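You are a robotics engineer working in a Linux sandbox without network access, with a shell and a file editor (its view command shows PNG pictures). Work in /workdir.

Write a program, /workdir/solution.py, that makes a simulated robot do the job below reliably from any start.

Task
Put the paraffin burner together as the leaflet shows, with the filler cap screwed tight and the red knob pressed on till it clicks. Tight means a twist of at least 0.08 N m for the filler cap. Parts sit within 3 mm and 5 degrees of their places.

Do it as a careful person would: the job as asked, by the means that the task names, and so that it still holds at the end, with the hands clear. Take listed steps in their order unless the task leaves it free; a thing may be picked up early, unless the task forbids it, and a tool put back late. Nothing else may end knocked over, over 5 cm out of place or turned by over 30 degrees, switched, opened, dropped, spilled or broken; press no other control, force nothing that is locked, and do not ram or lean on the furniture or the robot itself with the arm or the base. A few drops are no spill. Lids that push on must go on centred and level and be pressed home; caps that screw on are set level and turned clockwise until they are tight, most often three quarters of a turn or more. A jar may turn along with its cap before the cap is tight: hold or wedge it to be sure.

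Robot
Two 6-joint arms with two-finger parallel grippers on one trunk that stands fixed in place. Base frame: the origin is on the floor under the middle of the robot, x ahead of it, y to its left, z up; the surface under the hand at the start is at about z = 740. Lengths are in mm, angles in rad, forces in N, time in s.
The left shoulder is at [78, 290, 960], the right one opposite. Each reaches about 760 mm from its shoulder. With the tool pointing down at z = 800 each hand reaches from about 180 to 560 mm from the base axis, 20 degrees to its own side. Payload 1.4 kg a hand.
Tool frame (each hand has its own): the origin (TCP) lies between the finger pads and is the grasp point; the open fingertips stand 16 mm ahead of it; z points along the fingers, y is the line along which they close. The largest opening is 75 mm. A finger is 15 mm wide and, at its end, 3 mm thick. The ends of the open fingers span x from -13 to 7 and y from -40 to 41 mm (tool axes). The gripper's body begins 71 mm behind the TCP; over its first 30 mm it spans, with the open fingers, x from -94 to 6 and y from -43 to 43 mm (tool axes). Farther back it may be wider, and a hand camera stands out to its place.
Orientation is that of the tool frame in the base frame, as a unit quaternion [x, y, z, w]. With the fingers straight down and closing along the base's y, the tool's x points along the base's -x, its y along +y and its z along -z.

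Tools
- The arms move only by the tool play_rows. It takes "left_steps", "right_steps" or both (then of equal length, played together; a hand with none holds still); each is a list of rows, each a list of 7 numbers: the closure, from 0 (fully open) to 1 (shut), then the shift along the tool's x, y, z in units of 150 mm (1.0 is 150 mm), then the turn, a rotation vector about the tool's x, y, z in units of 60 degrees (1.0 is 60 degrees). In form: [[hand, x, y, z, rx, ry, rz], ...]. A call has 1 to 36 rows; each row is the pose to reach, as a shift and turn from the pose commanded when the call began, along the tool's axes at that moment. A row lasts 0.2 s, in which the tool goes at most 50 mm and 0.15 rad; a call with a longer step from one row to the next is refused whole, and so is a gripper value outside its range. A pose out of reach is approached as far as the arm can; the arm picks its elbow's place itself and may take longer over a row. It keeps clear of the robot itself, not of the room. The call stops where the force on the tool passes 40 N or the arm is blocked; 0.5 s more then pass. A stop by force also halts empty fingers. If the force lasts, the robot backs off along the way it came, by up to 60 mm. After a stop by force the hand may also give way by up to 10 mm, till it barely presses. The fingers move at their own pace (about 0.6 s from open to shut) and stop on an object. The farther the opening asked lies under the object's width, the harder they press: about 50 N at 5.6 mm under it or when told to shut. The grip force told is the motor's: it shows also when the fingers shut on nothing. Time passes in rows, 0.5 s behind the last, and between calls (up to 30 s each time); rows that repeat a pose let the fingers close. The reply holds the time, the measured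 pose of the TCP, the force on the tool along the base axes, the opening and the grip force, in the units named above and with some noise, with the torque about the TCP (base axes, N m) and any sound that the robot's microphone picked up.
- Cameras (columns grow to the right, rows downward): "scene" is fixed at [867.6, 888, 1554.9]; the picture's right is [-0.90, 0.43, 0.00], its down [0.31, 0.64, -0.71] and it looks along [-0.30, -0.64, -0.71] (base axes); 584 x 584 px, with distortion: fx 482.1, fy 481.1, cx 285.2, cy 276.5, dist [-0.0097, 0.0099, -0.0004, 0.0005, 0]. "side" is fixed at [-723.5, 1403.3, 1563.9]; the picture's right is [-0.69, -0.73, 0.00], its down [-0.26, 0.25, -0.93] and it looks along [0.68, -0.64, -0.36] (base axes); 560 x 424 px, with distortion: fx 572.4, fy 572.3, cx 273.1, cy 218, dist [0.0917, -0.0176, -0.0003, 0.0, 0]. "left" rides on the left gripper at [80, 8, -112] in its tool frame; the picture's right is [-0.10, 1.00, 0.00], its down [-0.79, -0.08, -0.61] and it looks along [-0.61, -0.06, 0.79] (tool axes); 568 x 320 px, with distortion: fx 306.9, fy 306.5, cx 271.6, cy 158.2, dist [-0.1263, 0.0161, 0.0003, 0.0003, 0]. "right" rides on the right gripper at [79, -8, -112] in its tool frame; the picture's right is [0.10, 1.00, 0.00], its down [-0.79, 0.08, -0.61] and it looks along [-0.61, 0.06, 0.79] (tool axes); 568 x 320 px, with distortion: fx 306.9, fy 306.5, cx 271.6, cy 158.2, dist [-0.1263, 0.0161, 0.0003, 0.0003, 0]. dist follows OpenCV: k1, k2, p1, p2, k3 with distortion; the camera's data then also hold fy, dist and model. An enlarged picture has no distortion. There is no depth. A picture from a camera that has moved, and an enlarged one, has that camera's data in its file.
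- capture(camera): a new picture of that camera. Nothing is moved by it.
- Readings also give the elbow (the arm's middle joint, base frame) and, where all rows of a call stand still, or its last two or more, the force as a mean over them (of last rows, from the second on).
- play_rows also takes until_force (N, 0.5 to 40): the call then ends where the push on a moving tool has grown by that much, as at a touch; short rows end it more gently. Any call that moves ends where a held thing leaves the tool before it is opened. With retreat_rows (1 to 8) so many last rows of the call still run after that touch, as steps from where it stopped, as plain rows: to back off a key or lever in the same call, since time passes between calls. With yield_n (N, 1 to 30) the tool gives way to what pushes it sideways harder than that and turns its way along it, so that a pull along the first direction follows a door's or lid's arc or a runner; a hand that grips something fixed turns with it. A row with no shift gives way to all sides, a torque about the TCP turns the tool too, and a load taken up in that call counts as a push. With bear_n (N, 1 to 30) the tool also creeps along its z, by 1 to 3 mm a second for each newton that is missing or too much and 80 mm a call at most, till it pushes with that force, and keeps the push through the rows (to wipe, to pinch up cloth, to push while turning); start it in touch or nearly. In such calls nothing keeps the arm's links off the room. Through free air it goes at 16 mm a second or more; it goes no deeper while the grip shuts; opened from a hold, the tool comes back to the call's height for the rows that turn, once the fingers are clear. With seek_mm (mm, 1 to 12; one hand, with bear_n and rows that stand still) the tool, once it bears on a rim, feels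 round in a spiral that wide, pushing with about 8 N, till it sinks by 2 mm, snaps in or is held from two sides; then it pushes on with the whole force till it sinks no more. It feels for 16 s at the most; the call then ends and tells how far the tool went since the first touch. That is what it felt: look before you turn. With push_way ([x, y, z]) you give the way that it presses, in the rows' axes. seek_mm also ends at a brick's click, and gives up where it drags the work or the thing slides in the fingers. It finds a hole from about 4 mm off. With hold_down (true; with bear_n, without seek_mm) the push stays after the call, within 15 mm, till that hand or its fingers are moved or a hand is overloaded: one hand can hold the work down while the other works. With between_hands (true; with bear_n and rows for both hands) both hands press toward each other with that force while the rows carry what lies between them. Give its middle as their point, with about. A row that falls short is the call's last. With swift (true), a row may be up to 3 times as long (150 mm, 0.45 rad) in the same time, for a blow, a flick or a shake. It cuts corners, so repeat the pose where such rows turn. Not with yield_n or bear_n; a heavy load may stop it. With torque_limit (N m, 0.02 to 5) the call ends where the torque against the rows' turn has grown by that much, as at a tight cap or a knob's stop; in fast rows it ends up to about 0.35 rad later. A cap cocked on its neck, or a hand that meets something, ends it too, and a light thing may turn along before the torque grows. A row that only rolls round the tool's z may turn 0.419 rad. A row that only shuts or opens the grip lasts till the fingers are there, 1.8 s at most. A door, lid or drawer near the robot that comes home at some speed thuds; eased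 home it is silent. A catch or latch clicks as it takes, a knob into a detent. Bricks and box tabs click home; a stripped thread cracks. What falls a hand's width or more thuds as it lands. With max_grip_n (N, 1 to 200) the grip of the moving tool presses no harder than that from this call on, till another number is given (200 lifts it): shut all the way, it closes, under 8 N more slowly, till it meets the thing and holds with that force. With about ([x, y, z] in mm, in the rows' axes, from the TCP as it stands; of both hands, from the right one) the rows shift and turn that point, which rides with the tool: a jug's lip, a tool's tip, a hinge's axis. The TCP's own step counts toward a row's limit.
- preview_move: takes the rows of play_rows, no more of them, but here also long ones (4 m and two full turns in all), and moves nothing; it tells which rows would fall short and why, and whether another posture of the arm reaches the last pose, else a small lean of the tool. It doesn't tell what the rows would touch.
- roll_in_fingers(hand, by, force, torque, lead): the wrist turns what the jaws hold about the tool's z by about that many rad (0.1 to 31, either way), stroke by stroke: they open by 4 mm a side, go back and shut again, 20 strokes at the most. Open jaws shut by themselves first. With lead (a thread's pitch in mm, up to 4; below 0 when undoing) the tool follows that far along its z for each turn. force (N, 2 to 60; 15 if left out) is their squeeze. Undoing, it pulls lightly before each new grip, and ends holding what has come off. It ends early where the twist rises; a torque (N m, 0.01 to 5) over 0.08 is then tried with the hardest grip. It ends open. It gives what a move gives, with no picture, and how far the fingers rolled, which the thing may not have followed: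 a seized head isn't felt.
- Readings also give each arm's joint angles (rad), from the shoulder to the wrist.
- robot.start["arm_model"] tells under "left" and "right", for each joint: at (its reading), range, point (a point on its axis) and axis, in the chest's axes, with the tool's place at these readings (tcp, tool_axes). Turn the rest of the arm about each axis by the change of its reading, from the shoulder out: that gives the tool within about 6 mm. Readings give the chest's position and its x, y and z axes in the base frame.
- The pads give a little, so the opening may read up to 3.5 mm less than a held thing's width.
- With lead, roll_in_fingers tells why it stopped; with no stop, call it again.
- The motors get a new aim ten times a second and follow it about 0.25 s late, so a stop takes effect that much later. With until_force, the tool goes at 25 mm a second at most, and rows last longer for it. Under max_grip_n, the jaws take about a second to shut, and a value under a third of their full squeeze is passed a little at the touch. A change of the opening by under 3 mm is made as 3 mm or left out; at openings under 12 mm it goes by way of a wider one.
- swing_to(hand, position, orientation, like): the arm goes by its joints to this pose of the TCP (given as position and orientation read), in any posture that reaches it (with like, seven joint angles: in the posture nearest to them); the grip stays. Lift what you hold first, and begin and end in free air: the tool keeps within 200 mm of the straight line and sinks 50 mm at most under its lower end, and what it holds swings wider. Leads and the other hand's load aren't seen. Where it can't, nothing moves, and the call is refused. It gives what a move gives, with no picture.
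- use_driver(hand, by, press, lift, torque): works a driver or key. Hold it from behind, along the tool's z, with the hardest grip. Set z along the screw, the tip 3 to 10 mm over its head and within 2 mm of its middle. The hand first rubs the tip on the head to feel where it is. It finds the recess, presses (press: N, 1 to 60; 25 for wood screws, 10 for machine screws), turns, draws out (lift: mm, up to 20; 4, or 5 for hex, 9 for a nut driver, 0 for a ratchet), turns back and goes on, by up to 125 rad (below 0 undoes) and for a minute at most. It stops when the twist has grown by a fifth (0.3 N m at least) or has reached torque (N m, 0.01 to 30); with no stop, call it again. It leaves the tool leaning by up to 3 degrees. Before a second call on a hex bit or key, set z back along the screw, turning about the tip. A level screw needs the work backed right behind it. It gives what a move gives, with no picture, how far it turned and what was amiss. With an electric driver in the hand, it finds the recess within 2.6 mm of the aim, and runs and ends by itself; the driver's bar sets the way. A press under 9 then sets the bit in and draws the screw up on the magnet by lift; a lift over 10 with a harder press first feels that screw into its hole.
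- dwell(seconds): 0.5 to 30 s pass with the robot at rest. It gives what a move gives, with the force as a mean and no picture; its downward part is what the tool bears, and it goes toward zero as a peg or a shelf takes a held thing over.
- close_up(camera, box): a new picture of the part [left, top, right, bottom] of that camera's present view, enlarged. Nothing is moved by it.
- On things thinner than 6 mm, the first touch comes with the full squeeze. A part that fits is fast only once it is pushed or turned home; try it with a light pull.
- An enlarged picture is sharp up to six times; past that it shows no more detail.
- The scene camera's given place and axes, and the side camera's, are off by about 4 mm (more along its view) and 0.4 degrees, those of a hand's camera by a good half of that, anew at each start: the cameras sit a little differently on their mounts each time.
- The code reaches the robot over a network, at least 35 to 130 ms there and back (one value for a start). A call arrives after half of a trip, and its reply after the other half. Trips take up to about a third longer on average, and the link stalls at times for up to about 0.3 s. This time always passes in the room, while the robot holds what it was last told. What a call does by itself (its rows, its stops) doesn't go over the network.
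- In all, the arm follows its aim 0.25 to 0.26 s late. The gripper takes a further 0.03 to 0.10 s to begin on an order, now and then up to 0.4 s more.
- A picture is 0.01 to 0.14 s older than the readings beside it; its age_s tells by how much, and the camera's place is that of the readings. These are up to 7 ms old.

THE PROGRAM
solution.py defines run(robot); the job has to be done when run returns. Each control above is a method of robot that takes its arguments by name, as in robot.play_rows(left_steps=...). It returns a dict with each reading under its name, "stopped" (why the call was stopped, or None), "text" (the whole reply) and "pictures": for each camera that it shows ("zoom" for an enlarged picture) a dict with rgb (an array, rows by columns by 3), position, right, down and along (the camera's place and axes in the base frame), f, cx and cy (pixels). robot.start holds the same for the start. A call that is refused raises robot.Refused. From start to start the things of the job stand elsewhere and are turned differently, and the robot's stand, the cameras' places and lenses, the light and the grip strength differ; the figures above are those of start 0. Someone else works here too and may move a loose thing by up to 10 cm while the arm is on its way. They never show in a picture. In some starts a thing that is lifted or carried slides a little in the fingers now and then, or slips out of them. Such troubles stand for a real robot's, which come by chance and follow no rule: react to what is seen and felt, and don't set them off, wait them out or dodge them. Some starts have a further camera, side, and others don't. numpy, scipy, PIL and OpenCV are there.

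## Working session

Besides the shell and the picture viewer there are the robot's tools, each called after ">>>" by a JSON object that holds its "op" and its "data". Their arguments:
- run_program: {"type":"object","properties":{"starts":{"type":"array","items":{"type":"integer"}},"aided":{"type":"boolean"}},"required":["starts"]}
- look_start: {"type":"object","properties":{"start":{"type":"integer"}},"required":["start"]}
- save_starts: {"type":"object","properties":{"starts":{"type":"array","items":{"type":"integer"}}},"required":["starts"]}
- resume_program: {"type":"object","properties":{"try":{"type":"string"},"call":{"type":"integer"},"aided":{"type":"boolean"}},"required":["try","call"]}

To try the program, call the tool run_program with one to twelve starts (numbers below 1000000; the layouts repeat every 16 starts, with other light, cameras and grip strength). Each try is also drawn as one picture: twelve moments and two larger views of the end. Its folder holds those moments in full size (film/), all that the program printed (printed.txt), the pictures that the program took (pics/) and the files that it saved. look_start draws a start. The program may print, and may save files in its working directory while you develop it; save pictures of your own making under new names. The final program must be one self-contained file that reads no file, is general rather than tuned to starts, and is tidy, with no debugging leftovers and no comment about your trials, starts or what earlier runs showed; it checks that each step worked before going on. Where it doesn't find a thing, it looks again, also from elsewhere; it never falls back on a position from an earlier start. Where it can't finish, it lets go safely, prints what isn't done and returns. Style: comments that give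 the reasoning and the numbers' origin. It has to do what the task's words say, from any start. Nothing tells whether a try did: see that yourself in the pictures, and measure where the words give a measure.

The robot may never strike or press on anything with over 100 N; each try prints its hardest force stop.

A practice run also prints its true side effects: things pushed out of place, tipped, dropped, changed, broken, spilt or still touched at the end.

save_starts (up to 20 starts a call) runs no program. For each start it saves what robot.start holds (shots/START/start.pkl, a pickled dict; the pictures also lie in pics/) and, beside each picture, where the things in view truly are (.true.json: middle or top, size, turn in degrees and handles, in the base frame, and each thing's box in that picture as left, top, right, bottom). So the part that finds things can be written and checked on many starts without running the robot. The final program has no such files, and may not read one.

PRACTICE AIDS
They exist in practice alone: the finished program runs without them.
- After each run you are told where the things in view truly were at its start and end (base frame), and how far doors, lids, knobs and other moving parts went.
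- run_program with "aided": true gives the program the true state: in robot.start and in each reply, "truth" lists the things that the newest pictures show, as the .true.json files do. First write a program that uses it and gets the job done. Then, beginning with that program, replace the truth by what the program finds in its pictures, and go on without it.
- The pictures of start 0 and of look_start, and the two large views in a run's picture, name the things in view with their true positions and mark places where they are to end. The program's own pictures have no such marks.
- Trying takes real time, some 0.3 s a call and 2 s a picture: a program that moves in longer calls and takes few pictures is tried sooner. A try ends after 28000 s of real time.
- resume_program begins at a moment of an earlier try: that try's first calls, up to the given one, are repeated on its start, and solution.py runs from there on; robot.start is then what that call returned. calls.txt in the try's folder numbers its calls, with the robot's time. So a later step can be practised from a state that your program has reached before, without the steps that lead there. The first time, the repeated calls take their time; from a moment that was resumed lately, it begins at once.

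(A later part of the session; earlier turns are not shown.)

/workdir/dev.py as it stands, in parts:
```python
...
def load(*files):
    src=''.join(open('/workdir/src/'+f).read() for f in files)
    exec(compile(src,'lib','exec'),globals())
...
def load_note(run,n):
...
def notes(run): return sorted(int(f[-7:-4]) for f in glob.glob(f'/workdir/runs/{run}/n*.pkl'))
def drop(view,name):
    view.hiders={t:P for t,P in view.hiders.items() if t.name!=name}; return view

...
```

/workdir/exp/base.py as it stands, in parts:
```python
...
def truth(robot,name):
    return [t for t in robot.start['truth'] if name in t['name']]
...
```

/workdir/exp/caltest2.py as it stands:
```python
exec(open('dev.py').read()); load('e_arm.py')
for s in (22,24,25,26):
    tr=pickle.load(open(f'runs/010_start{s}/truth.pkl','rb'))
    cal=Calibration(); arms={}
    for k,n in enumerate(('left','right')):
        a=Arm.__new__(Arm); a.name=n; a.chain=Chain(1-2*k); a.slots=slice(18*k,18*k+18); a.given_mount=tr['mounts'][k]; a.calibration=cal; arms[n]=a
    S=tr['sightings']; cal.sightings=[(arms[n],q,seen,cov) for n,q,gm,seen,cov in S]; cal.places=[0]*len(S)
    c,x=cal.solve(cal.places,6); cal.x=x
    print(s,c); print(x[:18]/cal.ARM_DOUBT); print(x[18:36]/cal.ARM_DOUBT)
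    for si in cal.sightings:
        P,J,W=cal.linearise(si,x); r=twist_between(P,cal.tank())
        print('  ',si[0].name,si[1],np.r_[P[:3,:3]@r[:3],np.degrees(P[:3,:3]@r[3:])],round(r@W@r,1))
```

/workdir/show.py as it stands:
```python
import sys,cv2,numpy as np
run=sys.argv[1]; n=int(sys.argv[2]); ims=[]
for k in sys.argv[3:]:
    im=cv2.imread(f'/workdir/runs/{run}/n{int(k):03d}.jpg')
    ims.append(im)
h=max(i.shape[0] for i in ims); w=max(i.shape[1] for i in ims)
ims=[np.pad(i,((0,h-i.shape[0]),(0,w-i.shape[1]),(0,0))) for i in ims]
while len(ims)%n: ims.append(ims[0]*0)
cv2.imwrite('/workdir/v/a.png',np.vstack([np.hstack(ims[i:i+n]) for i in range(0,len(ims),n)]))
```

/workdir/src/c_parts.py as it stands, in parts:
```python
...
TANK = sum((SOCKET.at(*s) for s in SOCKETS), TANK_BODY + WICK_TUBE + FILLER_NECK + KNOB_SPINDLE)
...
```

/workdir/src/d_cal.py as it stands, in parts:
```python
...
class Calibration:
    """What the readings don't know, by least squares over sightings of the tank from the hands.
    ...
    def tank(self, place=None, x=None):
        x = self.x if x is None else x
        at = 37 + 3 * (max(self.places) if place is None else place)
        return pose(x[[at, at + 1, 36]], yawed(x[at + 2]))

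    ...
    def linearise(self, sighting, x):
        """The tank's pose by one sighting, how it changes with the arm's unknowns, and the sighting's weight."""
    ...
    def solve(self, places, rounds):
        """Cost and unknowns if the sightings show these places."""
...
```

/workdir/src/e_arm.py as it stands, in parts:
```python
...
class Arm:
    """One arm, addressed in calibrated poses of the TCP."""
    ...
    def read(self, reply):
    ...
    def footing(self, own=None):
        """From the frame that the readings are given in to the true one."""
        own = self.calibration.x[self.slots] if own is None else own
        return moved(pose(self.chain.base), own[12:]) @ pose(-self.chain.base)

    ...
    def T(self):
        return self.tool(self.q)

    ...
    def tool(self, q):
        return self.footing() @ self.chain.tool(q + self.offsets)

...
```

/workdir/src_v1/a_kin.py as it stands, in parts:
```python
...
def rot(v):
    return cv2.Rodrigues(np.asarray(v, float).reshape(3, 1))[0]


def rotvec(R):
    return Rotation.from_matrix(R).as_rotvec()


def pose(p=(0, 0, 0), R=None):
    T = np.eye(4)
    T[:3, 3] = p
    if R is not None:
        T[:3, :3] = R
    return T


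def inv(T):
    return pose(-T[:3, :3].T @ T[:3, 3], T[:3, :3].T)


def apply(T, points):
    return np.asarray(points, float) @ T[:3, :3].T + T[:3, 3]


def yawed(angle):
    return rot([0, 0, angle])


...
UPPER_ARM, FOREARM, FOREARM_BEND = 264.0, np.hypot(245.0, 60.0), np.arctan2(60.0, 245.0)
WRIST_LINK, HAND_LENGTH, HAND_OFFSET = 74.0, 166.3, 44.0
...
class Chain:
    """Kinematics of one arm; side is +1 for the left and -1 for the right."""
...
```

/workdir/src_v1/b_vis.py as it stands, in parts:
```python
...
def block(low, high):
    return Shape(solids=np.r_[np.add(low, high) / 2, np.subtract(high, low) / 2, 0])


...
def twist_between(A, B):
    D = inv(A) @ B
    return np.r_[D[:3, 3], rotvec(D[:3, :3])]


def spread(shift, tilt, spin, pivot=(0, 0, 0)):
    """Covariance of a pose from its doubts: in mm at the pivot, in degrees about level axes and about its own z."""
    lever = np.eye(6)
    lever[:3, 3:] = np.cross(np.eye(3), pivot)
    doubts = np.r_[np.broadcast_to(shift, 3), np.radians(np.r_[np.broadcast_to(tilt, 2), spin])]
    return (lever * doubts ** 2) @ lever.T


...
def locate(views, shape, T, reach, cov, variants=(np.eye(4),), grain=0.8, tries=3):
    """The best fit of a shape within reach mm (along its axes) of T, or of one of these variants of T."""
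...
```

```bash
cd /workdir && grep -h -- '->' runs/011_start22/log.txt | cut -c14-150; python3 - <<'E'
import re,numpy as np,glob
np.set_printoptions(precision=2,suppress=True,linewidth=200)
for f in sorted(glob.glob('/workdir/runs/011_*/log.txt')):
    for arm in ('left','right'):
        L=[l for l in open(f) if '->' in l and arm in l]
        d=np.array([np.fromstring(re.findall(r'\[([^\]]*)\]',l)[2],sep=' ') for l in L])
        print(f[18:25],arm[0],d[:,0],'others',d[:,1:].std(0))
E
grep -c REPLY runs/011_*/log.txt; grep -h REPLY runs/011_*/log.txt | cut -c1-220 | head
```

```text
left first [-0.11 -0.04 -0.11  0.44 -0.02 -0.17] -> [ 0.18  2.05 -2.46  0.13 -0.11 -0.4 ] 0.66
left all 1 [ 0.31  0.65 -0.64  0.85  0.52  0.36] -> [ 0.46  1.98 -2.41  0.13 -0.03 -0.38] 0.65
left all -1 [-0.15 -0.26  0.23 -0.3  -0.37 -0.31] -> [ 0.14  2.08 -2.5   0.16 -0.25 -0.45] 0.67
left stair 0.010 [ 0.53 -0.02 -0.22  0.25 -0.22 -0.18] -> [ 0.12  2.02 -2.34  0.04 -0.26 -0.45] 0.66
left stair 0.020 [ 1.03  0.04 -0.11  0.1  -0.2  -0.17] -> [ 0.11  2.   -2.41  0.1  -0.23 -0.48] 0.66
left stair 0.030 [ 1.6  -0.05 -0.04  0.05 -0.29 -0.05] -> [ 0.12  2.07 -2.45  0.12 -0.18 -0.45] 0.66
left stair 0.045 [ 2.37 -0.07 -0.    0.05 -0.05 -0.03] -> [ 0.17  2.07 -2.45  0.13 -0.13 -0.46] 0.67
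left stair 0.030 [ 1.75 -0.   -0.08  0.08 -0.01 -0.15] -> [ 0.38  2.01 -2.38  0.09 -0.13 -0.46] 0.66
left stair 0.020 [ 1.26 -0.06  0.03  0.    0.03 -0.15] -> [ 0.4   2.06 -2.48  0.14 -0.13 -0.42] 0.66
left stair 0.010 [ 0.7   0.04 -0.13  0.1   0.12 -0.12] -> [ 0.45  2.   -2.38  0.11 -0.21 -0.44] 0.66
left stair 0.000 [ 0.19  0.01 -0.14  0.13  0.08 -0.06] -> [ 0.34  2.03 -2.46  0.14 -0.17 -0.47] 0.66
left stair -0.015 [-0.64  0.   -0.13  0.13  0.23  0.1 ] -> [ 0.42  2.04 -2.48  0.15 -0.21 -0.41] 0.67
left fast 1 30 [ 0.02  0.08 -0.13  0.18  0.2   0.15] -> [ 0.42  1.97 -2.38  0.1  -0.18 -0.45] 0.67
left fast -1 30 [-0.12  0.03 -0.1   0.13  0.1  -0.13] -> [ 0.22  2.07 -2.45  0.11 -0.17 -0.43] 0.66
left fast 1 12 [ 0.16  0.02 -0.12  0.24 -0.05  0.11] -> [ 0.5   2.06 -2.45  0.1  -0.05 -0.34] 0.67
left fast -1 12 [ 0.03  0.1  -0.23  0.33  0.04 -0.03] -> [ 0.19  2.01 -2.4   0.11 -0.16 -0.39] 0.67
left in plane [-0.01  0.09 -0.09  0.65  0.22 -0.04] -> [ 0.3   2.01 -2.39  0.14 -0.25 -0.45] 0.65
right first [-0.07 -0.57  0.79 -0.56  0.04  0.23] -> [-0.47  0.27 -0.35  0.11 -0.16 -0.09] 0.58
right all 1 [ 0.18  0.08  0.58 -0.11  0.23  0.02] -> [-0.15  0.29 -0.32  0.03 -0.08 -0.03] 0.57
right all -1 [-0.14 -0.32  0.03 -0.24 -0.14 -0.19] -> [-0.37  0.27 -0.24  0.05 -0.05 -0.1 ] 0.59
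right stair 0.010 [ 0.44 -0.32  0.4  -0.35 -0.13  0.1 ] -> [-0.49  0.29 -0.31  0.1  -0.2  -0.1 ] 0.58
right stair 0.020 [ 0.97 -0.31  1.42 -0.86 -0.12  0.12] -> [-0.61  0.37 -0.43  0.03 -0.26 -0.18] 0.59
right stair 0.030 [ 1.61 -0.18  0.16 -0.29  0.06 -0.01] -> [-0.59  0.31 -0.31  0.05 -0.31 -0.21] 0.58
right stair 0.045 [ 2.44 -0.63  2.45 -1.55 -0.04  0.07] -> [-0.82  0.53 -0.56 -0.02 -0.2  -0.32] 0.58
right stair 0.030 [ 1.78 -0.28  0.27 -0.39 -0.1  -0.14] -> [-0.24  0.26 -0.38  0.09 -0.18 -0.18] 0.59
right stair 0.020 [ 1.21 -0.32  0.57 -0.51 -0.    0.03] -> [-0.32  0.38 -0.4   0.03 -0.28 -0.17] 0.59
right stair 0.010 [ 0.63 -0.07  0.37 -0.3  -0.14 -0.05] -> [-0.19  0.27 -0.34  0.08 -0.18 -0.08] 0.58
right stair 0.000 [ 0.11 -0.03 -0.37  0.12 -0.12 -0.08] -> [-0.03  0.21 -0.24  0.09 -0.06  0.04] 0.6
right stair -0.015 [-0.88 -0.27  0.67 -0.6  -0.15 -0.17] -> [-0.13  0.26 -0.3   0.07 -0.08  0.02] 0.58
right fast 1 30 [ 0.07 -0.25  0.5  -0.3  -0.19 -0.01] -> [-0.16  0.29 -0.32  0.04 -0.08 -0.03] 0.59
right fast -1 30 [-0.08 -0.43  0.65 -0.38  0.    0.15] -> [-0.4   0.19 -0.31  0.09 -0.11 -0.05] 0.59
right fast 1 12 [-0.05 -0.36  0.44 -0.16 -0.21 -0.25] -> [-0.12  0.31 -0.29  0.05 -0.03  0.  ] 0.58
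right fast -1 12 [-0.16 -0.32  0.33  0.04  0.08 -0.07] -> [-0.45  0.19 -0.27  0.06 -0.21 -0.07] 0.59
right in plane [-0.25 -0.69  0.86 -0.44 -0.02 -0.06] -> [-0.44  0.18 -0.31  0.11 -0.17 -0.07] 0.59
start17 l [-0.16  0.1  -0.17 -0.12 -0.13 -0.13 -0.11  0.13  0.11  0.16  0.11  0.12 -0.04 -0.17  0.1  -0.17 -0.04] others [0.02 0.03 0.03 0.05 0.02]
start17 r [-0.09  0.15 -0.13 -0.12 -0.07 -0.08 -0.07  0.2   0.16  0.26  0.22  0.2   0.11 -0.09  0.19 -0.08 -0.  ] others [0.05 0.04 0.03 0.07 0.03]
start19 l [ 0.22  0.15 -0.11 -0.08 -0.08 -0.09 -0.09  0.23  0.21  0.27  0.16  0.18  0.25 -0.22  0.17 -0.06 -0.04] others [0.03 0.02 0.02 0.05 0.03]
start19 r [ 0.05  0.3   0.04 -0.02 -0.    0.03 -0.01  0.33  0.22  0.24  0.32  0.33  0.25  0.18  0.32  0.07  0.13] others [0.07 0.05 0.03 0.08 0.05]
start20 l [ 0.17  0.21 -0.   -0.04 -0.06 -0.   -0.01  0.27  0.22  0.22  0.25  0.21  0.25 -0.06  0.18 -0.05  0.07] others [0.03 0.02 0.02 0.04 0.02]
start20 r [-0.15  0.2  -0.14 -0.09 -0.15 -0.18 -0.17  0.06  0.04  0.12  0.11  0.13  0.01 -0.02  0.13 -0.16 -0.17] others [0.03 0.03 0.02 0.06 0.03]
start21 l [-0.21  0.1  -0.17 -0.2  -0.12 -0.25 -0.27  0.07  0.03  0.19  0.11  0.1   0.05 -0.19 -0.09 -0.14  0.02] others [0.03 0.03 0.03 0.06 0.06]
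start21 r [-0.17  0.15 -0.22 -0.18 -0.19 -0.18 -0.23  0.11  0.07  0.1   0.13  0.12 -0.07 -0.22 -0.   -0.19 -0.17] others [0.04 0.07 0.04 0.06 0.04]
start22 l [0.18 0.46 0.14 0.12 0.11 0.12 0.17 0.38 0.4  0.45 0.34 0.42 0.42 0.22 0.5  0.19 0.3 ] others [0.03 0.04 0.03 0.06 0.04]
start22 r [-0.47 -0.15 -0.37 -0.49 -0.61 -0.59 -0.82 -0.24 -0.32 -0.19 -0.03 -0.13 -0.16 -0.4  -0.12 -0.45 -0.44] others [0.08 0.07 0.03 0.08 0.09]
start25 l [-0.04  0.2  -0.02 -0.07 -0.02 -0.02 -0.02  0.22  0.24  0.19  0.2   0.25  0.18  0.09  0.19 -0.02  0.06] others [0.03 0.03 0.02 0.05 0.03]
start25 r [-0.    0.23 -0.02 -0.05 -0.04 -0.06 -0.04  0.27  0.29  0.29  0.29  0.3   0.24  0.03  0.27 -0.02  0.01] others [0.03 0.03 0.02 0.03 0.03]
start29 l [-0.08  0.17 -0.07  0.15 -0.11 -0.13 -0.08  0.16  0.1   0.17  0.24  0.29  0.18 -0.11  0.22 -0.04  0.18] others [0.02 0.03 0.03 0.06 0.03]
start29 r [-0.11  0.2  -0.12 -0.09 -0.11 -0.09 -0.12  0.2   0.19  0.22  0.18  0.21  0.15  0.15  0.19 -0.1   0.16] others [0.03 0.03 0.03 0.06 0.03]
start31 l [-0.19  0.05 -0.26 -0.21 -0.23 -0.18 -0.29  0.08  0.08  0.06  0.04  0.04 -0.03 -0.21  0.05 -0.2  -0.19] others [0.03 0.03 0.03 0.08 0.04]
start31 r [-0.15  0.15 -0.16  0.07 -0.17 -0.09 -0.13  0.21  0.15  0.17  0.17  0.14 -0.14 -0.17  0.11 -0.12 -0.11] others [0.03 0.02 0.02 0.06 0.03]
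runs/011_start17/log.txt:0
runs/011_start19/log.txt:0
runs/011_start20/log.txt:0
runs/011_start21/log.txt:0
runs/011_start22/log.txt:0
runs/011_start25/log.txt:0
runs/011_start29/log.txt:0
runs/011_start31/log.txt:0
```

```bash
cd /workdir && grep -v -e album -e '->' runs/011_start22/log.txt | cut -c1-170 | head -24; for s in 17 19 20 21 25 29 31; do grep ' tank \[' runs/011_start$s/log.txt | tail -1; done; sed -e 's/(22,24,25,26)/(22,)/; s/010_/011_/' exp/caltest2.py > /tmp/c2.py; python3 /tmp/c2.py; python3 - <<'E'
import pickle,numpy as np
np.set_printoptions(precision=3,suppress=True,linewidth=200)
for s in (22,25): 
    print(pickle.load(open(f'/workdir/runs/011_start{s}/truth.pkl','rb'))['mounts'])
E
ls runs/011_start22 runs/011_start22/pics | head -30; head -c 1500 runs/011_start22/calls.txt
```

```text
[    0|   7] #1 spot tank 0.62 577
[    0|   7] tank [590.23 267.15 740.33] -1.05 [0] 1.94
[    9|  12] #2 cal 0.65 823
[    9|  12] tank [592.26 267.62 740.02] -1.05 [0, 0] 4.45
[   13|  17] #3 cal 0.7 810
[   13|  17] tank [590.83 267.99 739.96] -1.05 [0, 0, 0] 7.84
[   22|  26] #4 cal 0.61 760
[   22|  26] tank [587.96 267.99 740.36] -1.05 [0, 0, 0, 0] 10.07
[   33|  36] #5 cal 0.7 780
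[   33|  36] tank [587.18 268.13 740.23] -1.05 [0, 0, 0, 0, 0] 11.77
[   38|  42] #6 cal 0.66 822
[   38|  42] tank [587.13 267.91 740.23] -1.05 [0, 0, 0, 0, 0, 0] 12.63
[   51|  56] #7 spot tank 0.52 773
[   51|  56] tank [578.17 260.83 739.91] -1.06 [0, 0, 0, 0, 0, 0, 0] 23.41
[   56|  62] #8 cal 0.56 776
[   56|  62] tank [597.92 248.39 740.09] -1.1 [0, 0, 0, 0, 0, 0, 0, 1] 50.43
[   61|  67] #9 cal 0.58 783
[   61|  67] tank [572.28 264.32 739.89] -1.06 [0, 0, 0, 0, 0, 0, 0, -1, 1] 71.64
[   65|  71] #10 cal 0.56 776
[   65|  72] tank [590.42 259.34 739.61] -1.07 [0, 0, 0, 0, 0, 0, 0, -1, 1, 2] 96.74
[   68|  75] #11 cal 0.58 777
[   68|  76] tank [588.94 255.81 739.75] -1.08 [0, 0, 0, 0, 0, 0, 0, -1, 1, 2, 2] 107.13
[  176| 183] left (-0.6, 400) True
[  181| 187] left (0.1, 400) True
[   88|  91] tank [442.83 218.   739.97] -0.39 [0, 0, 0, 0, 0, 0, 0, 0, 0, 0, 0] 20.02
[   71|  78] tank [290.58 530.1  740.88] 1.11 [0, 0, 0, 0, 0, 0, 0, 0, 0, 0, 0] 16.06
[   87|  90] tank [455.11 185.06 740.25] 2.15 [0, 0, 0, 0, 0, 0, 0, 0, 0, 0, 0] 23.37
[   83|  85] tank [566.63 251.39 741.15] 1.69 [0, 0, 0, 0, 0, 0, 0, 0, 0, 0, 0] 45.38
[   71|  75] tank [582.32 282.07 739.38] -1.14 [0, 1, 1, 1, 1, 1, 1, 1, 1, 1, 1] 59.12
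[   95|  96] tank [532.86 135.12 740.11] -1.26 [0, 0, 0, 0, 0, 0, 0, 0, 0, 0, 0] 19.69
[   78|  83] tank [549.37 185.05 738.96] -2.42 [0, 0, 0, 0, 0, 0, 0, 0, 0, 0, 0] 32.55
22 197.2067952672985
[ 1.75  0.18 -0.44 -1.28 -0.3  -0.02  0.5  -1.28 -1.64 -0.27  0.04 -0.1  -0.37  0.88 -0.09 -0.01 -0.41 -0.88]
[-1.25  1.92 -3.62  3.36  0.07  0.79  1.59  1.3   2.55 -0.98  0.01 -0.34  0.37 -0.88 -0.8  -0.49  0.71 -0.63]
   left [0.24 0.18 1.53 1.45 1.57 0.24] [ 1.32  0.91  0.83  0.13 -0.22  0.07] 3.0
   left [0.08 0.49 1.27 1.15 1.58 0.02] [-0.26 -0.97 -0.09  0.    0.   -0.1 ] 0.3
   left [0.21 0.66 1.   1.31 1.78 0.72] [-0.45  0.08 -0.46 -0.04  0.07  0.12] 1.3
   left [ 0.1  -0.16  2.12  0.65  1.61  0.03] [ 0.15 -1.07  0.07  0.02 -0.03 -0.18] 0.8
   left [-0.1   0.7   0.94  1.39  1.34 -0.94] [-0.15 -0.14 -0.1  -0.01  0.04 -0.05] 0.3
   left [0.08 0.5  1.28 1.14 1.58 0.02] [-0.36  0.51  0.05 -0.04  0.06  0.06] 0.6
   right [0.83 0.85 0.74 0.94 1.58 0.02] [ 7.54 -3.37  2.09  0.14 -0.24 -0.49] 15.2
   right [ 0.68  0.99  0.46  1.05  1.26 -0.51] [-10.61   6.15  -1.48  -0.04   0.3    0.55] 34.0
   right [ 0.84  0.79  0.85  0.8   1.58 -0.02] [13.78 -7.34  1.22 -0.01 -0.4  -0.59] 68.1
   right [0.97 1.02 0.47 0.95 1.75 0.24] [-5.23  2.51 -0.93 -0.02  0.19  0.22] 10.5
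   right [0.86 0.98 0.57 0.88 1.6  0.01] [-4.76  2.21 -1.04 -0.07  0.17  0.28] 6.7
[array([[  -0.096,   -0.786,   -0.611,   78.482],
       [   0.995,   -0.076,   -0.059,    8.85 ],
       [   0.   ,   -0.614,    0.789, -112.302],
       [   0.   ,    0.   ,    0.   ,    1.   ]]), array([[   0.099,   -0.787,   -0.609,   80.47 ],
       [   0.995,    0.078,    0.06 ,   -6.948],
       [   0.001,   -0.612,    0.791, -111.646],
       [   0.   ,    0.   ,    0.   ,    1.   ]])]
[array([[  -0.099,   -0.786,   -0.61 ,   78.339],
       [   0.995,   -0.078,   -0.061,    8.846],
       [   0.001,   -0.613,    0.79 , -112.502],
       [   0.   ,    0.   ,    0.   ,    1.   ]]), array([[   0.097,   -0.787,   -0.609,   80.433],
       [   0.995,    0.077,    0.059,   -7.099],
       [   0.001,   -0.612,    0.791, -111.238],
       [   0.   ,    0.   ,    0.   ,    1.   ]])]
runs/011_start22:
calls.txt
film
film.png
log.txt
n001.jpg
n001.pkl
n002.jpg
n002.pkl
n003.jpg
n003.pkl
n004.jpg
n004.pkl
n005.jpg
n005.pkl
n006.jpg
n006.pkl
n007.jpg
n007.pkl
n008.jpg
n008.pkl
n009.jpg
n009.pkl
n010.jpg
n010.pkl
n011.jpg
n011.pkl
n012.jpg
n012.pkl
n013.jpg
1 0.1 s capture
2 2.6 s close_up
3 5.0 s swing_to
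4 8.6 s play_rows
5 8.7 s close_up
6 9.1 s capture
7 12.6 s play_rows
8 12.6 s close_up
9 13.1 s capture
10 20.9 s play_rows
11 22.5 s play_rows
12 22.6 s close_up
13 23.0 s capture
14 30.9 s play_rows
15 33.0 s play_rows
16 33.1 s close_up
17 33.7 s capture
18 37.8 s play_rows
19 37.8 s close_up
20 38.3 s capture
21 43.7 s play_rows
22 44.5 s swing_to
23 50.7 s play_rows
24 50.7 s capture
25 51.4 s close_up
26 52.9 s capture
27 56.2 s play_rows
28 56.2 s close_up
29 56.9 s capture
30 60.7 s play_rows
31 60.8 s close_up
32 61.4 s capture
33 65.0 s play_rows
34 65.1 s close_up
35 65.8 s capture
36 67.8 s play_rows
37 67.9 s close_up
38 68.3 s capture
39 76.2 s play_rows
40 80.4 s play_rows
41 84.7 s play_rows
42 84.7 s close_up
43 86.6 s play_rows
44 86.7 s close_up
45 89.0 s play_rows
46 89.0 s close_up
47 90.0 s play_rows
48 90.0 s close_up
49 91.1 s play_rows
50 91.2 s close_up
51 92.1 s play_rows
52 92.2 s close_up
53 93.1 s play_rows
54 93.1 s close_up
55 94.0 s play_rows
56 94.1 s close_up
57 95.0 s play_rows
58 95.0 s close_up
59 96.0 s play_rows
60 96.0 s close_up
61 96.9 s play_rows
62 97.0 s close_up
63 97.9 s play_rows
64 98.0 s close_up
65 99.7 s play_rows
66 99.7 s close_up
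67 101.3 s play_rows
68 101.3 s close_up
69 104.1 s play_rows
70 104.1 s close_up
71 106.9 s play_rows
72 106.9 s close_up
73 109.7 s play_rows
74 109.7 s close_up
75 113.9 s play_rows
76 121.9 s play_rows
77 125.9 s play_rows
78 125.9 s close_u
```

```bash
cd /workdir && cat > /tmp/c3.py <<'E'
exec(open('dev.py').read()); load('e_arm.py')
run='011_start22'
tr=pickle.load(open(f'runs/{run}/truth.pkl','rb'))
for n in notes(run)[:22]:
    r=pickle.load(open(f'runs/{run}/n{n:03d}.pkl','rb'))
    tag,V,items,rest=load_note(run,n); v=drop(V[0],'tank')
    if r['views'][0]['arm']!='right': continue
    f=locate([v],TANK,items[0][1],30,spread(30,5,10),grain=2.5)
    P=Chain(-1).tool(r['views'][0]['q'])@tr['mounts'][1]@inv(v.T)@f.T
    print(n,tag,np.degrees(r['views'][0]['q']),P[:3,3],np.degrees(rotvec(P[:3,:3]@yawed(1.05))),round(f.support,2),v.f,v.c,np.linalg.norm(f.T[:3,3]-v.T[:3,3]).round())
s=pickle.load(open('shots/6/start.pkl','rb')); print({k:v for k,v in s['pictures']['right'].items() if k!='rgb'})
E
python3 /tmp/c3.py; ls runs/011_start22/pics | head -20
```

```text
7 spot tank [47.8  48.97 42.67 53.78 90.45  0.99] [583.99 305.53 784.49] [ 4.37 -5.07  1.5 ] 0.52 [476.8 476.8] [276.9 267.4] 429.0
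8 cal [ 38.75  56.61  26.64  60.34  72.22 -29.08] [614.35 293.12 788.82] [ 4.1  -6.73  0.37] 0.56 [642.6 642.6] [312.7 354.3] 427.0
9 cal [48.21 45.33 48.44 45.55 90.4  -1.18] [578.77 308.12 785.23] [ 4.42 -5.02  1.53] 0.58 [622.3 622.3] [309.9 343.5] 420.0
10 cal [ 55.34  58.59  26.95  54.39 100.    13.88] [593.77 304.16 786.28] [ 4.89 -4.76  0.69] 0.56 [632.1 632.1] [307.4 348.4] 402.0
11 cal [49.55 56.06 32.8  50.37 91.61  0.73] [597.17 299.99 786.94] [ 4.63 -5.42  0.65] 0.58 [605.9 605.9] [306.9 334.8] 392.0
17 album [47.8  48.97 42.67 53.78 90.45  0.99] [585.29 305.58 784.13] [ 4.35 -5.38  0.73] 0.38 [306.9 306.5] [271.6 158.2] 430.0
18 album [ 38.69  56.84  26.34  60.5   72.2  -29.12] [615.43 291.93 787.78] [ 4.01 -6.9  -0.13] 0.39 [306.9 306.5] [271.6 158.2] 427.0
19 album [48.21 45.32 48.43 45.56 90.39 -1.18] [579.57 307.67 785.16] [ 4.35 -5.36  0.76] 0.38 [306.9 306.5] [271.6 158.2] 420.0
20 album [55.43 58.62 27.22 54.49 99.94 13.94] [593.76 304.74 786.74] [ 5.16 -4.76  0.98] 0.38 [306.9 306.5] [271.6 158.2] 402.0
21 album [49.55 56.06 32.84 50.34 91.62  0.74] [597.64 299.44 786.59] [ 4.5  -5.62 -0.08] 0.41 [306.9 306.5] [271.6 158.2] 392.0
{'position': array([ 189.7,  -52.3, 1089.9]), 'right': array([-0.1 ,  0.99,  0.01]), 'down': array([0.78, 0.07, 0.62]), 'along': array([ 0.62,  0.07, -0.78]), 'f': 306.9, 'cx': 271.6, 'cy': 158.2, 'fy': 306.5, 'dist': array([-0.13,  0.02,  0.  ,  0.  ,  0.  ]), 'model': 'radial', 'age_s': 0.025}
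000_left.json
000_left.png
000_right.json
000_right.png
000_scene.json
000_scene.png
000_side.json
000_side.png
001_left.json
001_left.png
002_zoom.json
002_zoom.png
006_zoom.json
006_zoom.png
007_left.json
007_left.png
010_zoom.json
010_zoom.png
011_left.json
011_left.png
```

```bash
cd /workdir && cat > exp/calfit6.py <<'E'
exec(open('dev.py').read()); load('e_arm.py')
from scipy.optimize import minimize
from scipy.linalg import block_diag
def linkframes(ch,q):
    s=ch.side; steps=[((0,0,0),(0,0,-s)),((20,0,0),(0,1,0)),((0,0,UPPER_ARM),(0,1,0)),((-60.,0,245.),(0,1,0)),((0,0,WRIST_LINK),(-s,0,0)),((0,0,0),(0,1,0))]
    p,R,F=ch.base,np.eye(3),[]
    for (o,a),x in zip(steps,q):
        p=p+R@o; F.append(pose(p,R)); R=R@rot(np.multiply(a,x))
    return F
sets=[]
for f in sorted(glob.glob('runs/011_*/truth.pkl'))+[f'runs/010_start{s}/truth.pkl' for s in (24,26,27,28)]:
    tr=pickle.load(open(f,'rb'))
    for k,n in enumerate(('left','right')):
        cal=Calibration(); a=Arm.__new__(Arm); a.name=n; a.chain=Chain(1-2*k); a.slots=slice(18*k,18*k+18); a.given_mount=tr['mounts'][k]; a.calibration=cal
        cal.sightings=[(a,q,seen,cov) for m,q,gm,seen,cov in tr['sightings'] if m==n]; cal.places=[0]*len(cal.sightings)
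        c,x=cal.solve(cal.places,6); cal.x=x; F={}; r=[]
        if c>14: print(f,n,round(c),x[a.slots]/cal.ARM_DOUBT)
        for si in cal.sightings:
            P,J,W=cal.linearise(si,x); r.append(twist_between(P,cal.tank())+J@x[a.slots]); q=si[1]
            def carried(G):
                R=P[:3,:3].T@G[:3,:3]; return np.block([[R,np.cross(R.T,-apply(inv(P),G[:3,3])).T],[np.zeros((3,3)),R]])
            C=[carried(a.footing()@G) for G in linkframes(a.chain,q+x[a.slots][:6])]; Jq=J[:,:6]
            for key,v in dict(off123=Jq[:,:3],off456=Jq[:,3:],camt=J[:,6:9],camr=J[:,9:12],base=J[:,12:15],tilt=J[:,15:],truth=np.eye(6)*[100,100,3,0,0,1],
                tw2=C[1][:,[3,5]],tw3=C[2][:,[3,5]],tw4=C[3][:,[3,5]],tw5=C[4][:,4:],tw6=C[5][:,[3,5]],sh=np.hstack([c[:,:3] for c in C[1:]]),
                slope=Jq*(q-[0,.4,1.3,.8,1.57,0]),cross=np.hstack([Jq[:,[i]]*(q-[0,.4,1.3,.8,1.57,0]) for i in range(6)]),
                _p1=Jq[:,:1],_p23=Jq[:,1:3],_p456=Jq[:,3:],_cov=np.linalg.cholesky(si[3]),_t=np.eye(6)[:,:3]).items(): F.setdefault(key,[]).append(v)
        K={k:(block_diag(*[m@m.T for m in v]) if k[0]=='_' else np.vstack(v)@np.vstack(v).T) for k,v in F.items()}
        sets.append((np.concatenate(r),K,f,n))
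d=np.pi/180
init=dict(off123=d,off456=2*d,camt=2,camr=.2*d,base=6,tilt=.5*d,tw2=.5*d,tw3=.5*d,tw4=.5*d,tw5=.5*d,tw6=.5*d,sh=1,slope=.5*d,cross=.3*d,_p1=.15*d,_p23=.05*d,_p456=.1*d,_cov=.5,_t=.3)
def fit(keys,S=None):
    def f(z):
        c=0; g=np.zeros(len(z)); v=np.exp(2*z)
        for r,K,_,_ in S or sets:
            M=K['truth']+sum(vi*K[k] for vi,k in zip(v,keys)); Si=np.linalg.inv(M); a=Si@r
            c+=r@a+np.linalg.slogdet(M)[1]; M=Si-np.outer(a,a); g+=[2*vi*(M*K[k]).sum() for vi,k in zip(v,keys)]
        return c,g
    o=minimize(f,np.log([init[k] for k in keys]),jac=True,method='L-BFGS-B')
    print('%.0f'%o.fun,{k:round(float(np.exp(z)/(1 if k in('sh','base','camt','_cov','_t') else d)),2) for k,z in zip(keys,o.x)})
b=['off123','off456','camt','camr','base','tilt','_p1','_p23','_p456','_cov','_t']
for e in ([],['tw2','tw3','tw4','tw5','tw6'],['sh'],['slope'],['cross'],['tw2','tw3','tw4','tw5','tw6','sh']): fit(b+e)
S=[s for s in sets if not('start22' in s[2] and s[3]=='right')]
for e in ([],['tw2','tw3','tw4','tw5','tw6'],['sh'],['cross']): fit(b+e,S)
E
timeout 550 python3 exp/calfit6.py
```

```text
runs/011_start17/truth.pkl left 15 [-0.02  0.43  0.29 -0.44 -0.34  0.51  0.02 -0.49  0.74 -1.01  0.5   0.33 -0.   -0.   -0.33  0.09 -1.66  0.01]
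runs/011_start20/truth.pkl right 15 [-0.01  0.42  0.28  0.48  0.6  -1.59 -0.16  0.23  0.84 -0.14 -0.38 -0.42 -0.    0.   -0.06 -1.18 -1.24 -0.  ]
runs/011_start21/truth.pkl left 17 [-0.08  0.33  0.01  0.83 -0.34  0.88 -0.76  1.04 -0.48 -0.79 -0.35 -0.17 -0.   -0.   -0.39  0.24 -0.43  0.04]
runs/011_start21/truth.pkl right 28 [-0.23  0.18 -0.9   2.11  1.17 -0.44  1.18  0.76  1.89 -0.23  0.8   0.26 -0.    0.   -0.61 -0.51 -0.39 -0.11]
runs/011_start22/truth.pkl right 183 [-2.36  1.91 -3.45  3.31  0.12  0.95  2.09  1.32  2.74 -0.93 -0.31 -0.69  0.    0.   -0.77 -0.45  0.62 -1.18]
runs/011_start25/truth.pkl left 296945 [-10.49 -42.18 -37.91  13.59 -16.22  -9.06  -1.97 -22.74 -34.43 -54.76 -26.27 -20.24   8.63  -6.09  -7.17  78.84  92.73   5.24]
runs/011_start31/truth.pkl left 19 [-0.01  0.27  0.59 -1.36  0.54 -0.68 -0.07 -0.1  -2.29 -0.74 -0.09  0.01  0.   -0.    0.4  -0.24 -0.75  0.01]
runs/010_start24/truth.pkl right 22 [ 0.02  1.38 -0.02 -1.   -0.31 -0.64 -1.46 -0.48 -0.56 -0.44  0.34  0.58  0.01 -0.01  1.   -0.73 -1.12  0.01]
runs/010_start26/truth.pkl left 19 [ 0.02 -0.04  0.52  0.99  0.03  2.06 -0.92 -0.15 -0.43 -1.02 -0.36 -0.26 -0.    0.   -0.37 -0.22 -0.35 -0.01]
runs/010_start28/truth.pkl left 15 [-0.04  0.51 -0.08 -1.02 -1.23 -1.35 -0.69  0.32 -0.6   0.02  0.35  0.58  0.    0.    0.06  0.65 -0.53  0.02]
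481 {'off123': 8.13, 'off456': 1.92, 'camt': 8.5, 'camr': 0.0, 'base': 22.39, 'tilt': 7.0, '_p1': 0.17, '_p23': 0.0, '_p456': 0.0, '_cov': 20.73, '_t': 0.0}
364 {'off123': 5.52, 'off456': 1.72, 'camt': 0.0, 'camr': 0.0, 'base': 31.06, 'tilt': 0.0, '_p1': 0.22, '_p23': 0.0, '_p456': 0.0, '_cov': 20.86, '_t': 0.0, 'tw2': 7.56, 'tw3': 0.0, 'tw4': 0.0, 'tw5': 0.0, 'tw6': 1.74}
478 {'off123': 7.49, 'off456': 1.44, 'camt': 6.88, 'camr': 0.0, 'base': 18.24, 'tilt': 6.27, '_p1': 0.17, '_p23': 0.0, '_p456': 0.0, '_cov': 20.81, '_t': 0.0, 'sh': 7.06}
481 {'off123': 8.13, 'off456': 1.92, 'camt': 8.5, 'camr': 0.0, 'base': 22.39, 'tilt': 7.0, '_p1': 0.17, '_p23': 0.0, '_p456': 0.0, '_cov': 20.73, '_t': 0.0, 'slope': 0.0}
834 {'off123': 10.42, 'off456': 4.48, 'camt': 9.83, 'camr': 0.0, 'base': 15.44, 'tilt': 9.45, '_p1': 0.09, '_p23': 0.0, '_p456': 0.0, '_cov': 0.31, '_t': 0.0, 'cross': 9.92}
364 {'off123': 5.52, 'off456': 1.72, 'camt': 0.0, 'camr': 0.0, 'base': 31.06, 'tilt': 0.0, '_p1': 0.22, '_p23': 0.0, '_p456': 0.0, '_cov': 20.86, '_t': 0.0, 'tw2': 7.56, 'tw3': 0.0, 'tw4': 0.0, 'tw5': 0.0, 'tw6': 1.74, 'sh': 0.0}
398 {'off123': 8.25, 'off456': 1.94, 'camt': 7.7, 'camr': 0.0, 'base': 21.19, 'tilt': 7.22, '_p1': 0.0, '_p23': 0.0, '_p456': 0.0, '_cov': 20.61, '_t': 0.0}
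280 {'off123': 5.63, 'off456': 1.66, 'camt': 0.0, 'camr': 0.0, 'base': 30.67, 'tilt': 0.0, '_p1': 0.0, '_p23': 0.0, '_p456': 0.0, '_cov': 21.14, '_t': 0.0, 'tw2': 7.83, 'tw3': 0.0, 'tw4': 0.0, 'tw5': 0.0, 'tw6': 1.4}
394 {'off123': 7.63, 'off456': 1.53, 'camt': 6.14, 'camr': 0.0, 'base': 15.96, 'tilt': 6.47, '_p1': 0.0, '_p23': 0.0, '_p456': 0.0, '_cov': 20.63, '_t': 0.0, 'sh': 6.88}
828 {'off123': 10.61, 'off456': 4.51, 'camt': 10.09, 'camr': 0.0, 'base': 15.94, 'tilt': 9.61, '_p1': 0.09, '_p23': 0.0, '_p456': 0.0, '_cov': 0.29, '_t': 0.0, 'cross': 10.14}
```

```bash
cd /workdir && sed -i "s/in tr\['sightings'\] if m==n\]/in tr['sightings']['start25' in f:] if m==n]/; /if c>14/d" exp/calfit6.py && timeout 550 python3 exp/calfit6.py; head -4 runs/011_start25/log.txt; python3 show.py 011_start25 2 1 2
```

```text
-2681 {'off123': 1.26, 'off456': 2.38, 'camt': 2.97, 'camr': 0.16, 'base': 2.77, 'tilt': 0.5, '_p1': 0.18, '_p23': 0.03, '_p456': 0.06, '_cov': 0.42, '_t': 0.23}
-2673 {'off123': 1.23, 'off456': 2.35, 'camt': 3.21, 'camr': 0.14, 'base': 2.82, 'tilt': 0.52, '_p1': 0.18, '_p23': 0.04, '_p456': 0.04, '_cov': 0.44, '_t': 0.22, 'tw2': 0.0, 'tw3': 0.09, 'tw4': 0.46, 'tw5': 0.01, 'tw6': 0.0}
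-2681 {'off123': 1.24, 'off456': 2.36, 'camt': 2.96, 'camr': 0.16, 'base': 1.82, 'tilt': 0.5, '_p1': 0.18, '_p23': 0.03, '_p456': 0.06, '_cov': 0.42, '_t': 0.22, 'sh': 0.43}
-2681 {'off123': 1.26, 'off456': 2.38, 'camt': 2.97, 'camr': 0.16, 'base': 2.77, 'tilt': 0.5, '_p1': 0.18, '_p23': 0.03, '_p456': 0.06, '_cov': 0.42, '_t': 0.23, 'slope': 0.0}
-2681 {'off123': 1.26, 'off456': 2.38, 'camt': 2.97, 'camr': 0.16, 'base': 2.76, 'tilt': 0.5, '_p1': 0.18, '_p23': 0.03, '_p456': 0.06, '_cov': 0.42, '_t': 0.23, 'cross': 0.0}
-2676 {'off123': 1.19, 'off456': 2.3, 'camt': 3.24, 'camr': 0.14, 'base': 0.06, 'tilt': 0.51, '_p1': 0.18, '_p23': 0.04, '_p456': 0.03, '_cov': 0.46, '_t': 0.15, 'tw2': 0.0, 'tw3': 0.09, 'tw4': 0.5, 'tw5': 0.0, 'tw6': 0.0, 'sh': 0.94}
-2941 {'off123': 0.57, 'off456': 2.13, 'camt': 2.51, 'camr': 0.16, 'base': 1.84, 'tilt': 0.46, '_p1': 0.12, '_p23': 0.03, '_p456': 0.0, '_cov': 0.44, '_t': 0.26}
-2946 {'off123': 0.56, 'off456': 2.11, 'camt': 2.43, 'camr': 0.16, 'base': 1.54, 'tilt': 0.45, '_p1': 0.11, '_p23': 0.03, '_p456': 0.0, '_cov': 0.43, '_t': 0.26, 'tw2': 0.0, 'tw3': 0.06, 'tw4': 0.0, 'tw5': 0.32, 'tw6': 0.0}
-2966 {'off123': 0.43, 'off456': 2.06, 'camt': 2.57, 'camr': 0.16, 'base': 0.0, 'tilt': 0.45, '_p1': 0.11, '_p23': 0.02, '_p456': 0.0, '_cov': 0.45, '_t': 0.13, 'sh': 1.37}
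-2949 {'off123': 0.51, 'off456': 2.11, 'camt': 2.52, 'camr': 0.16, 'base': 0.01, 'tilt': 0.44, '_p1': 0.11, '_p23': 0.02, '_p456': 0.0, '_cov': 0.43, '_t': 0.24, 'cross': 0.04}
[    0|   7] #1 spot tank 0.39 500
[    0|   7] tank [586.44 308.5  740.23] 3.13 [0] 3.78
[   10|  14] #2 cal 0.51 822
[   10|  14] tank [592.56 294.15 739.97] -1.13 [0, 1] 25.72
```

View /workdir/v/a.png

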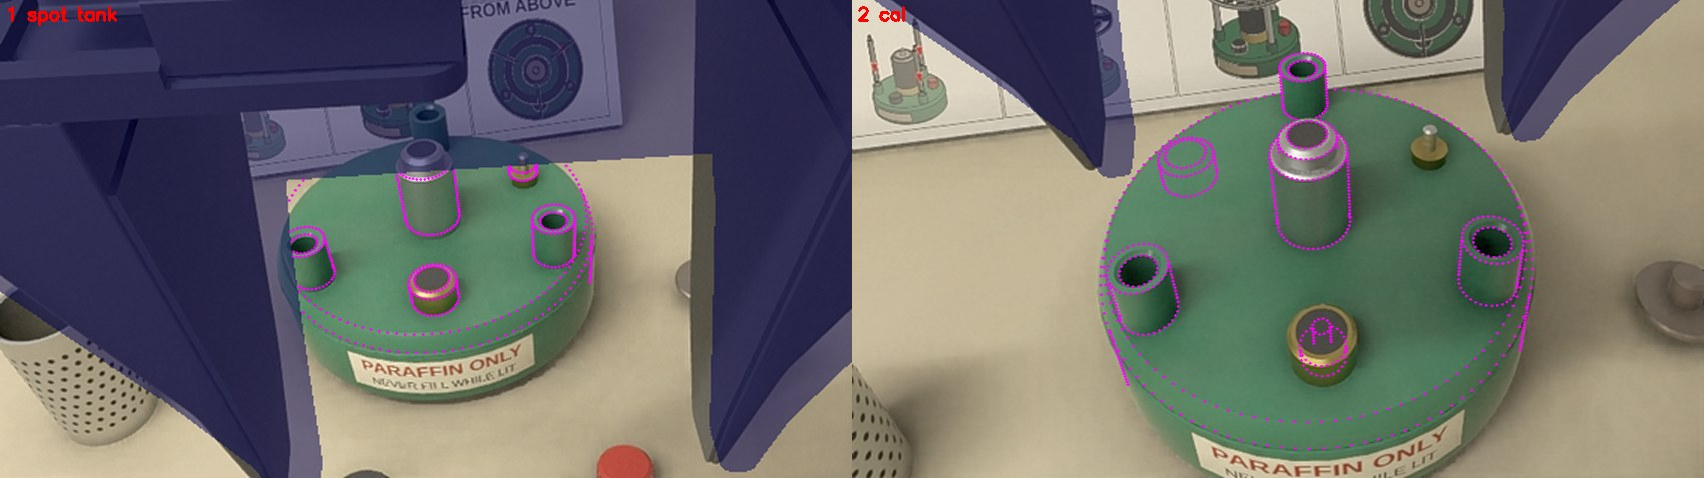

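```bash
cd /workdir && ls runs/011_start22/film; cat runs/011_start22/pics/027_zoom.json 2>/dev/null | head -40; ls runs/011_start22/pics | sed -n 20,60p | tr '\n' ' '
```

```text
00_0s.png
01_21s.png
02_44s.png
03_61s.png
04_85s.png
05_101s.png
06_114s.png
07_137s.png
08_167s.png
09_199s.png
10_237s.png
11_259s.png
011_left.png 015_zoom.json 015_zoom.png 016_left.json 016_left.png 020_zoom.json 020_zoom.png 021_left.json 021_left.png 024_zoom.json 024_zoom.png 025_left.json 025_left.png 031_right.json 031_right.png 032_zoom.json 032_zoom.png 033_right.json 033_right.png 036_zoom.json 036_zoom.png 037_right.json 037_right.png 039_zoom.json 039_zoom.png 040_right.json 040_right.png 043_zoom.json 043_zoom.png 044_right.json 044_right.png 047_zoom.json 047_zoom.png 048_right.json 048_right.png 054_zoom.json 054_zoom.png 056_zoom.json 056_zoom.png 058_zoom.json 058_zoom.png 
```

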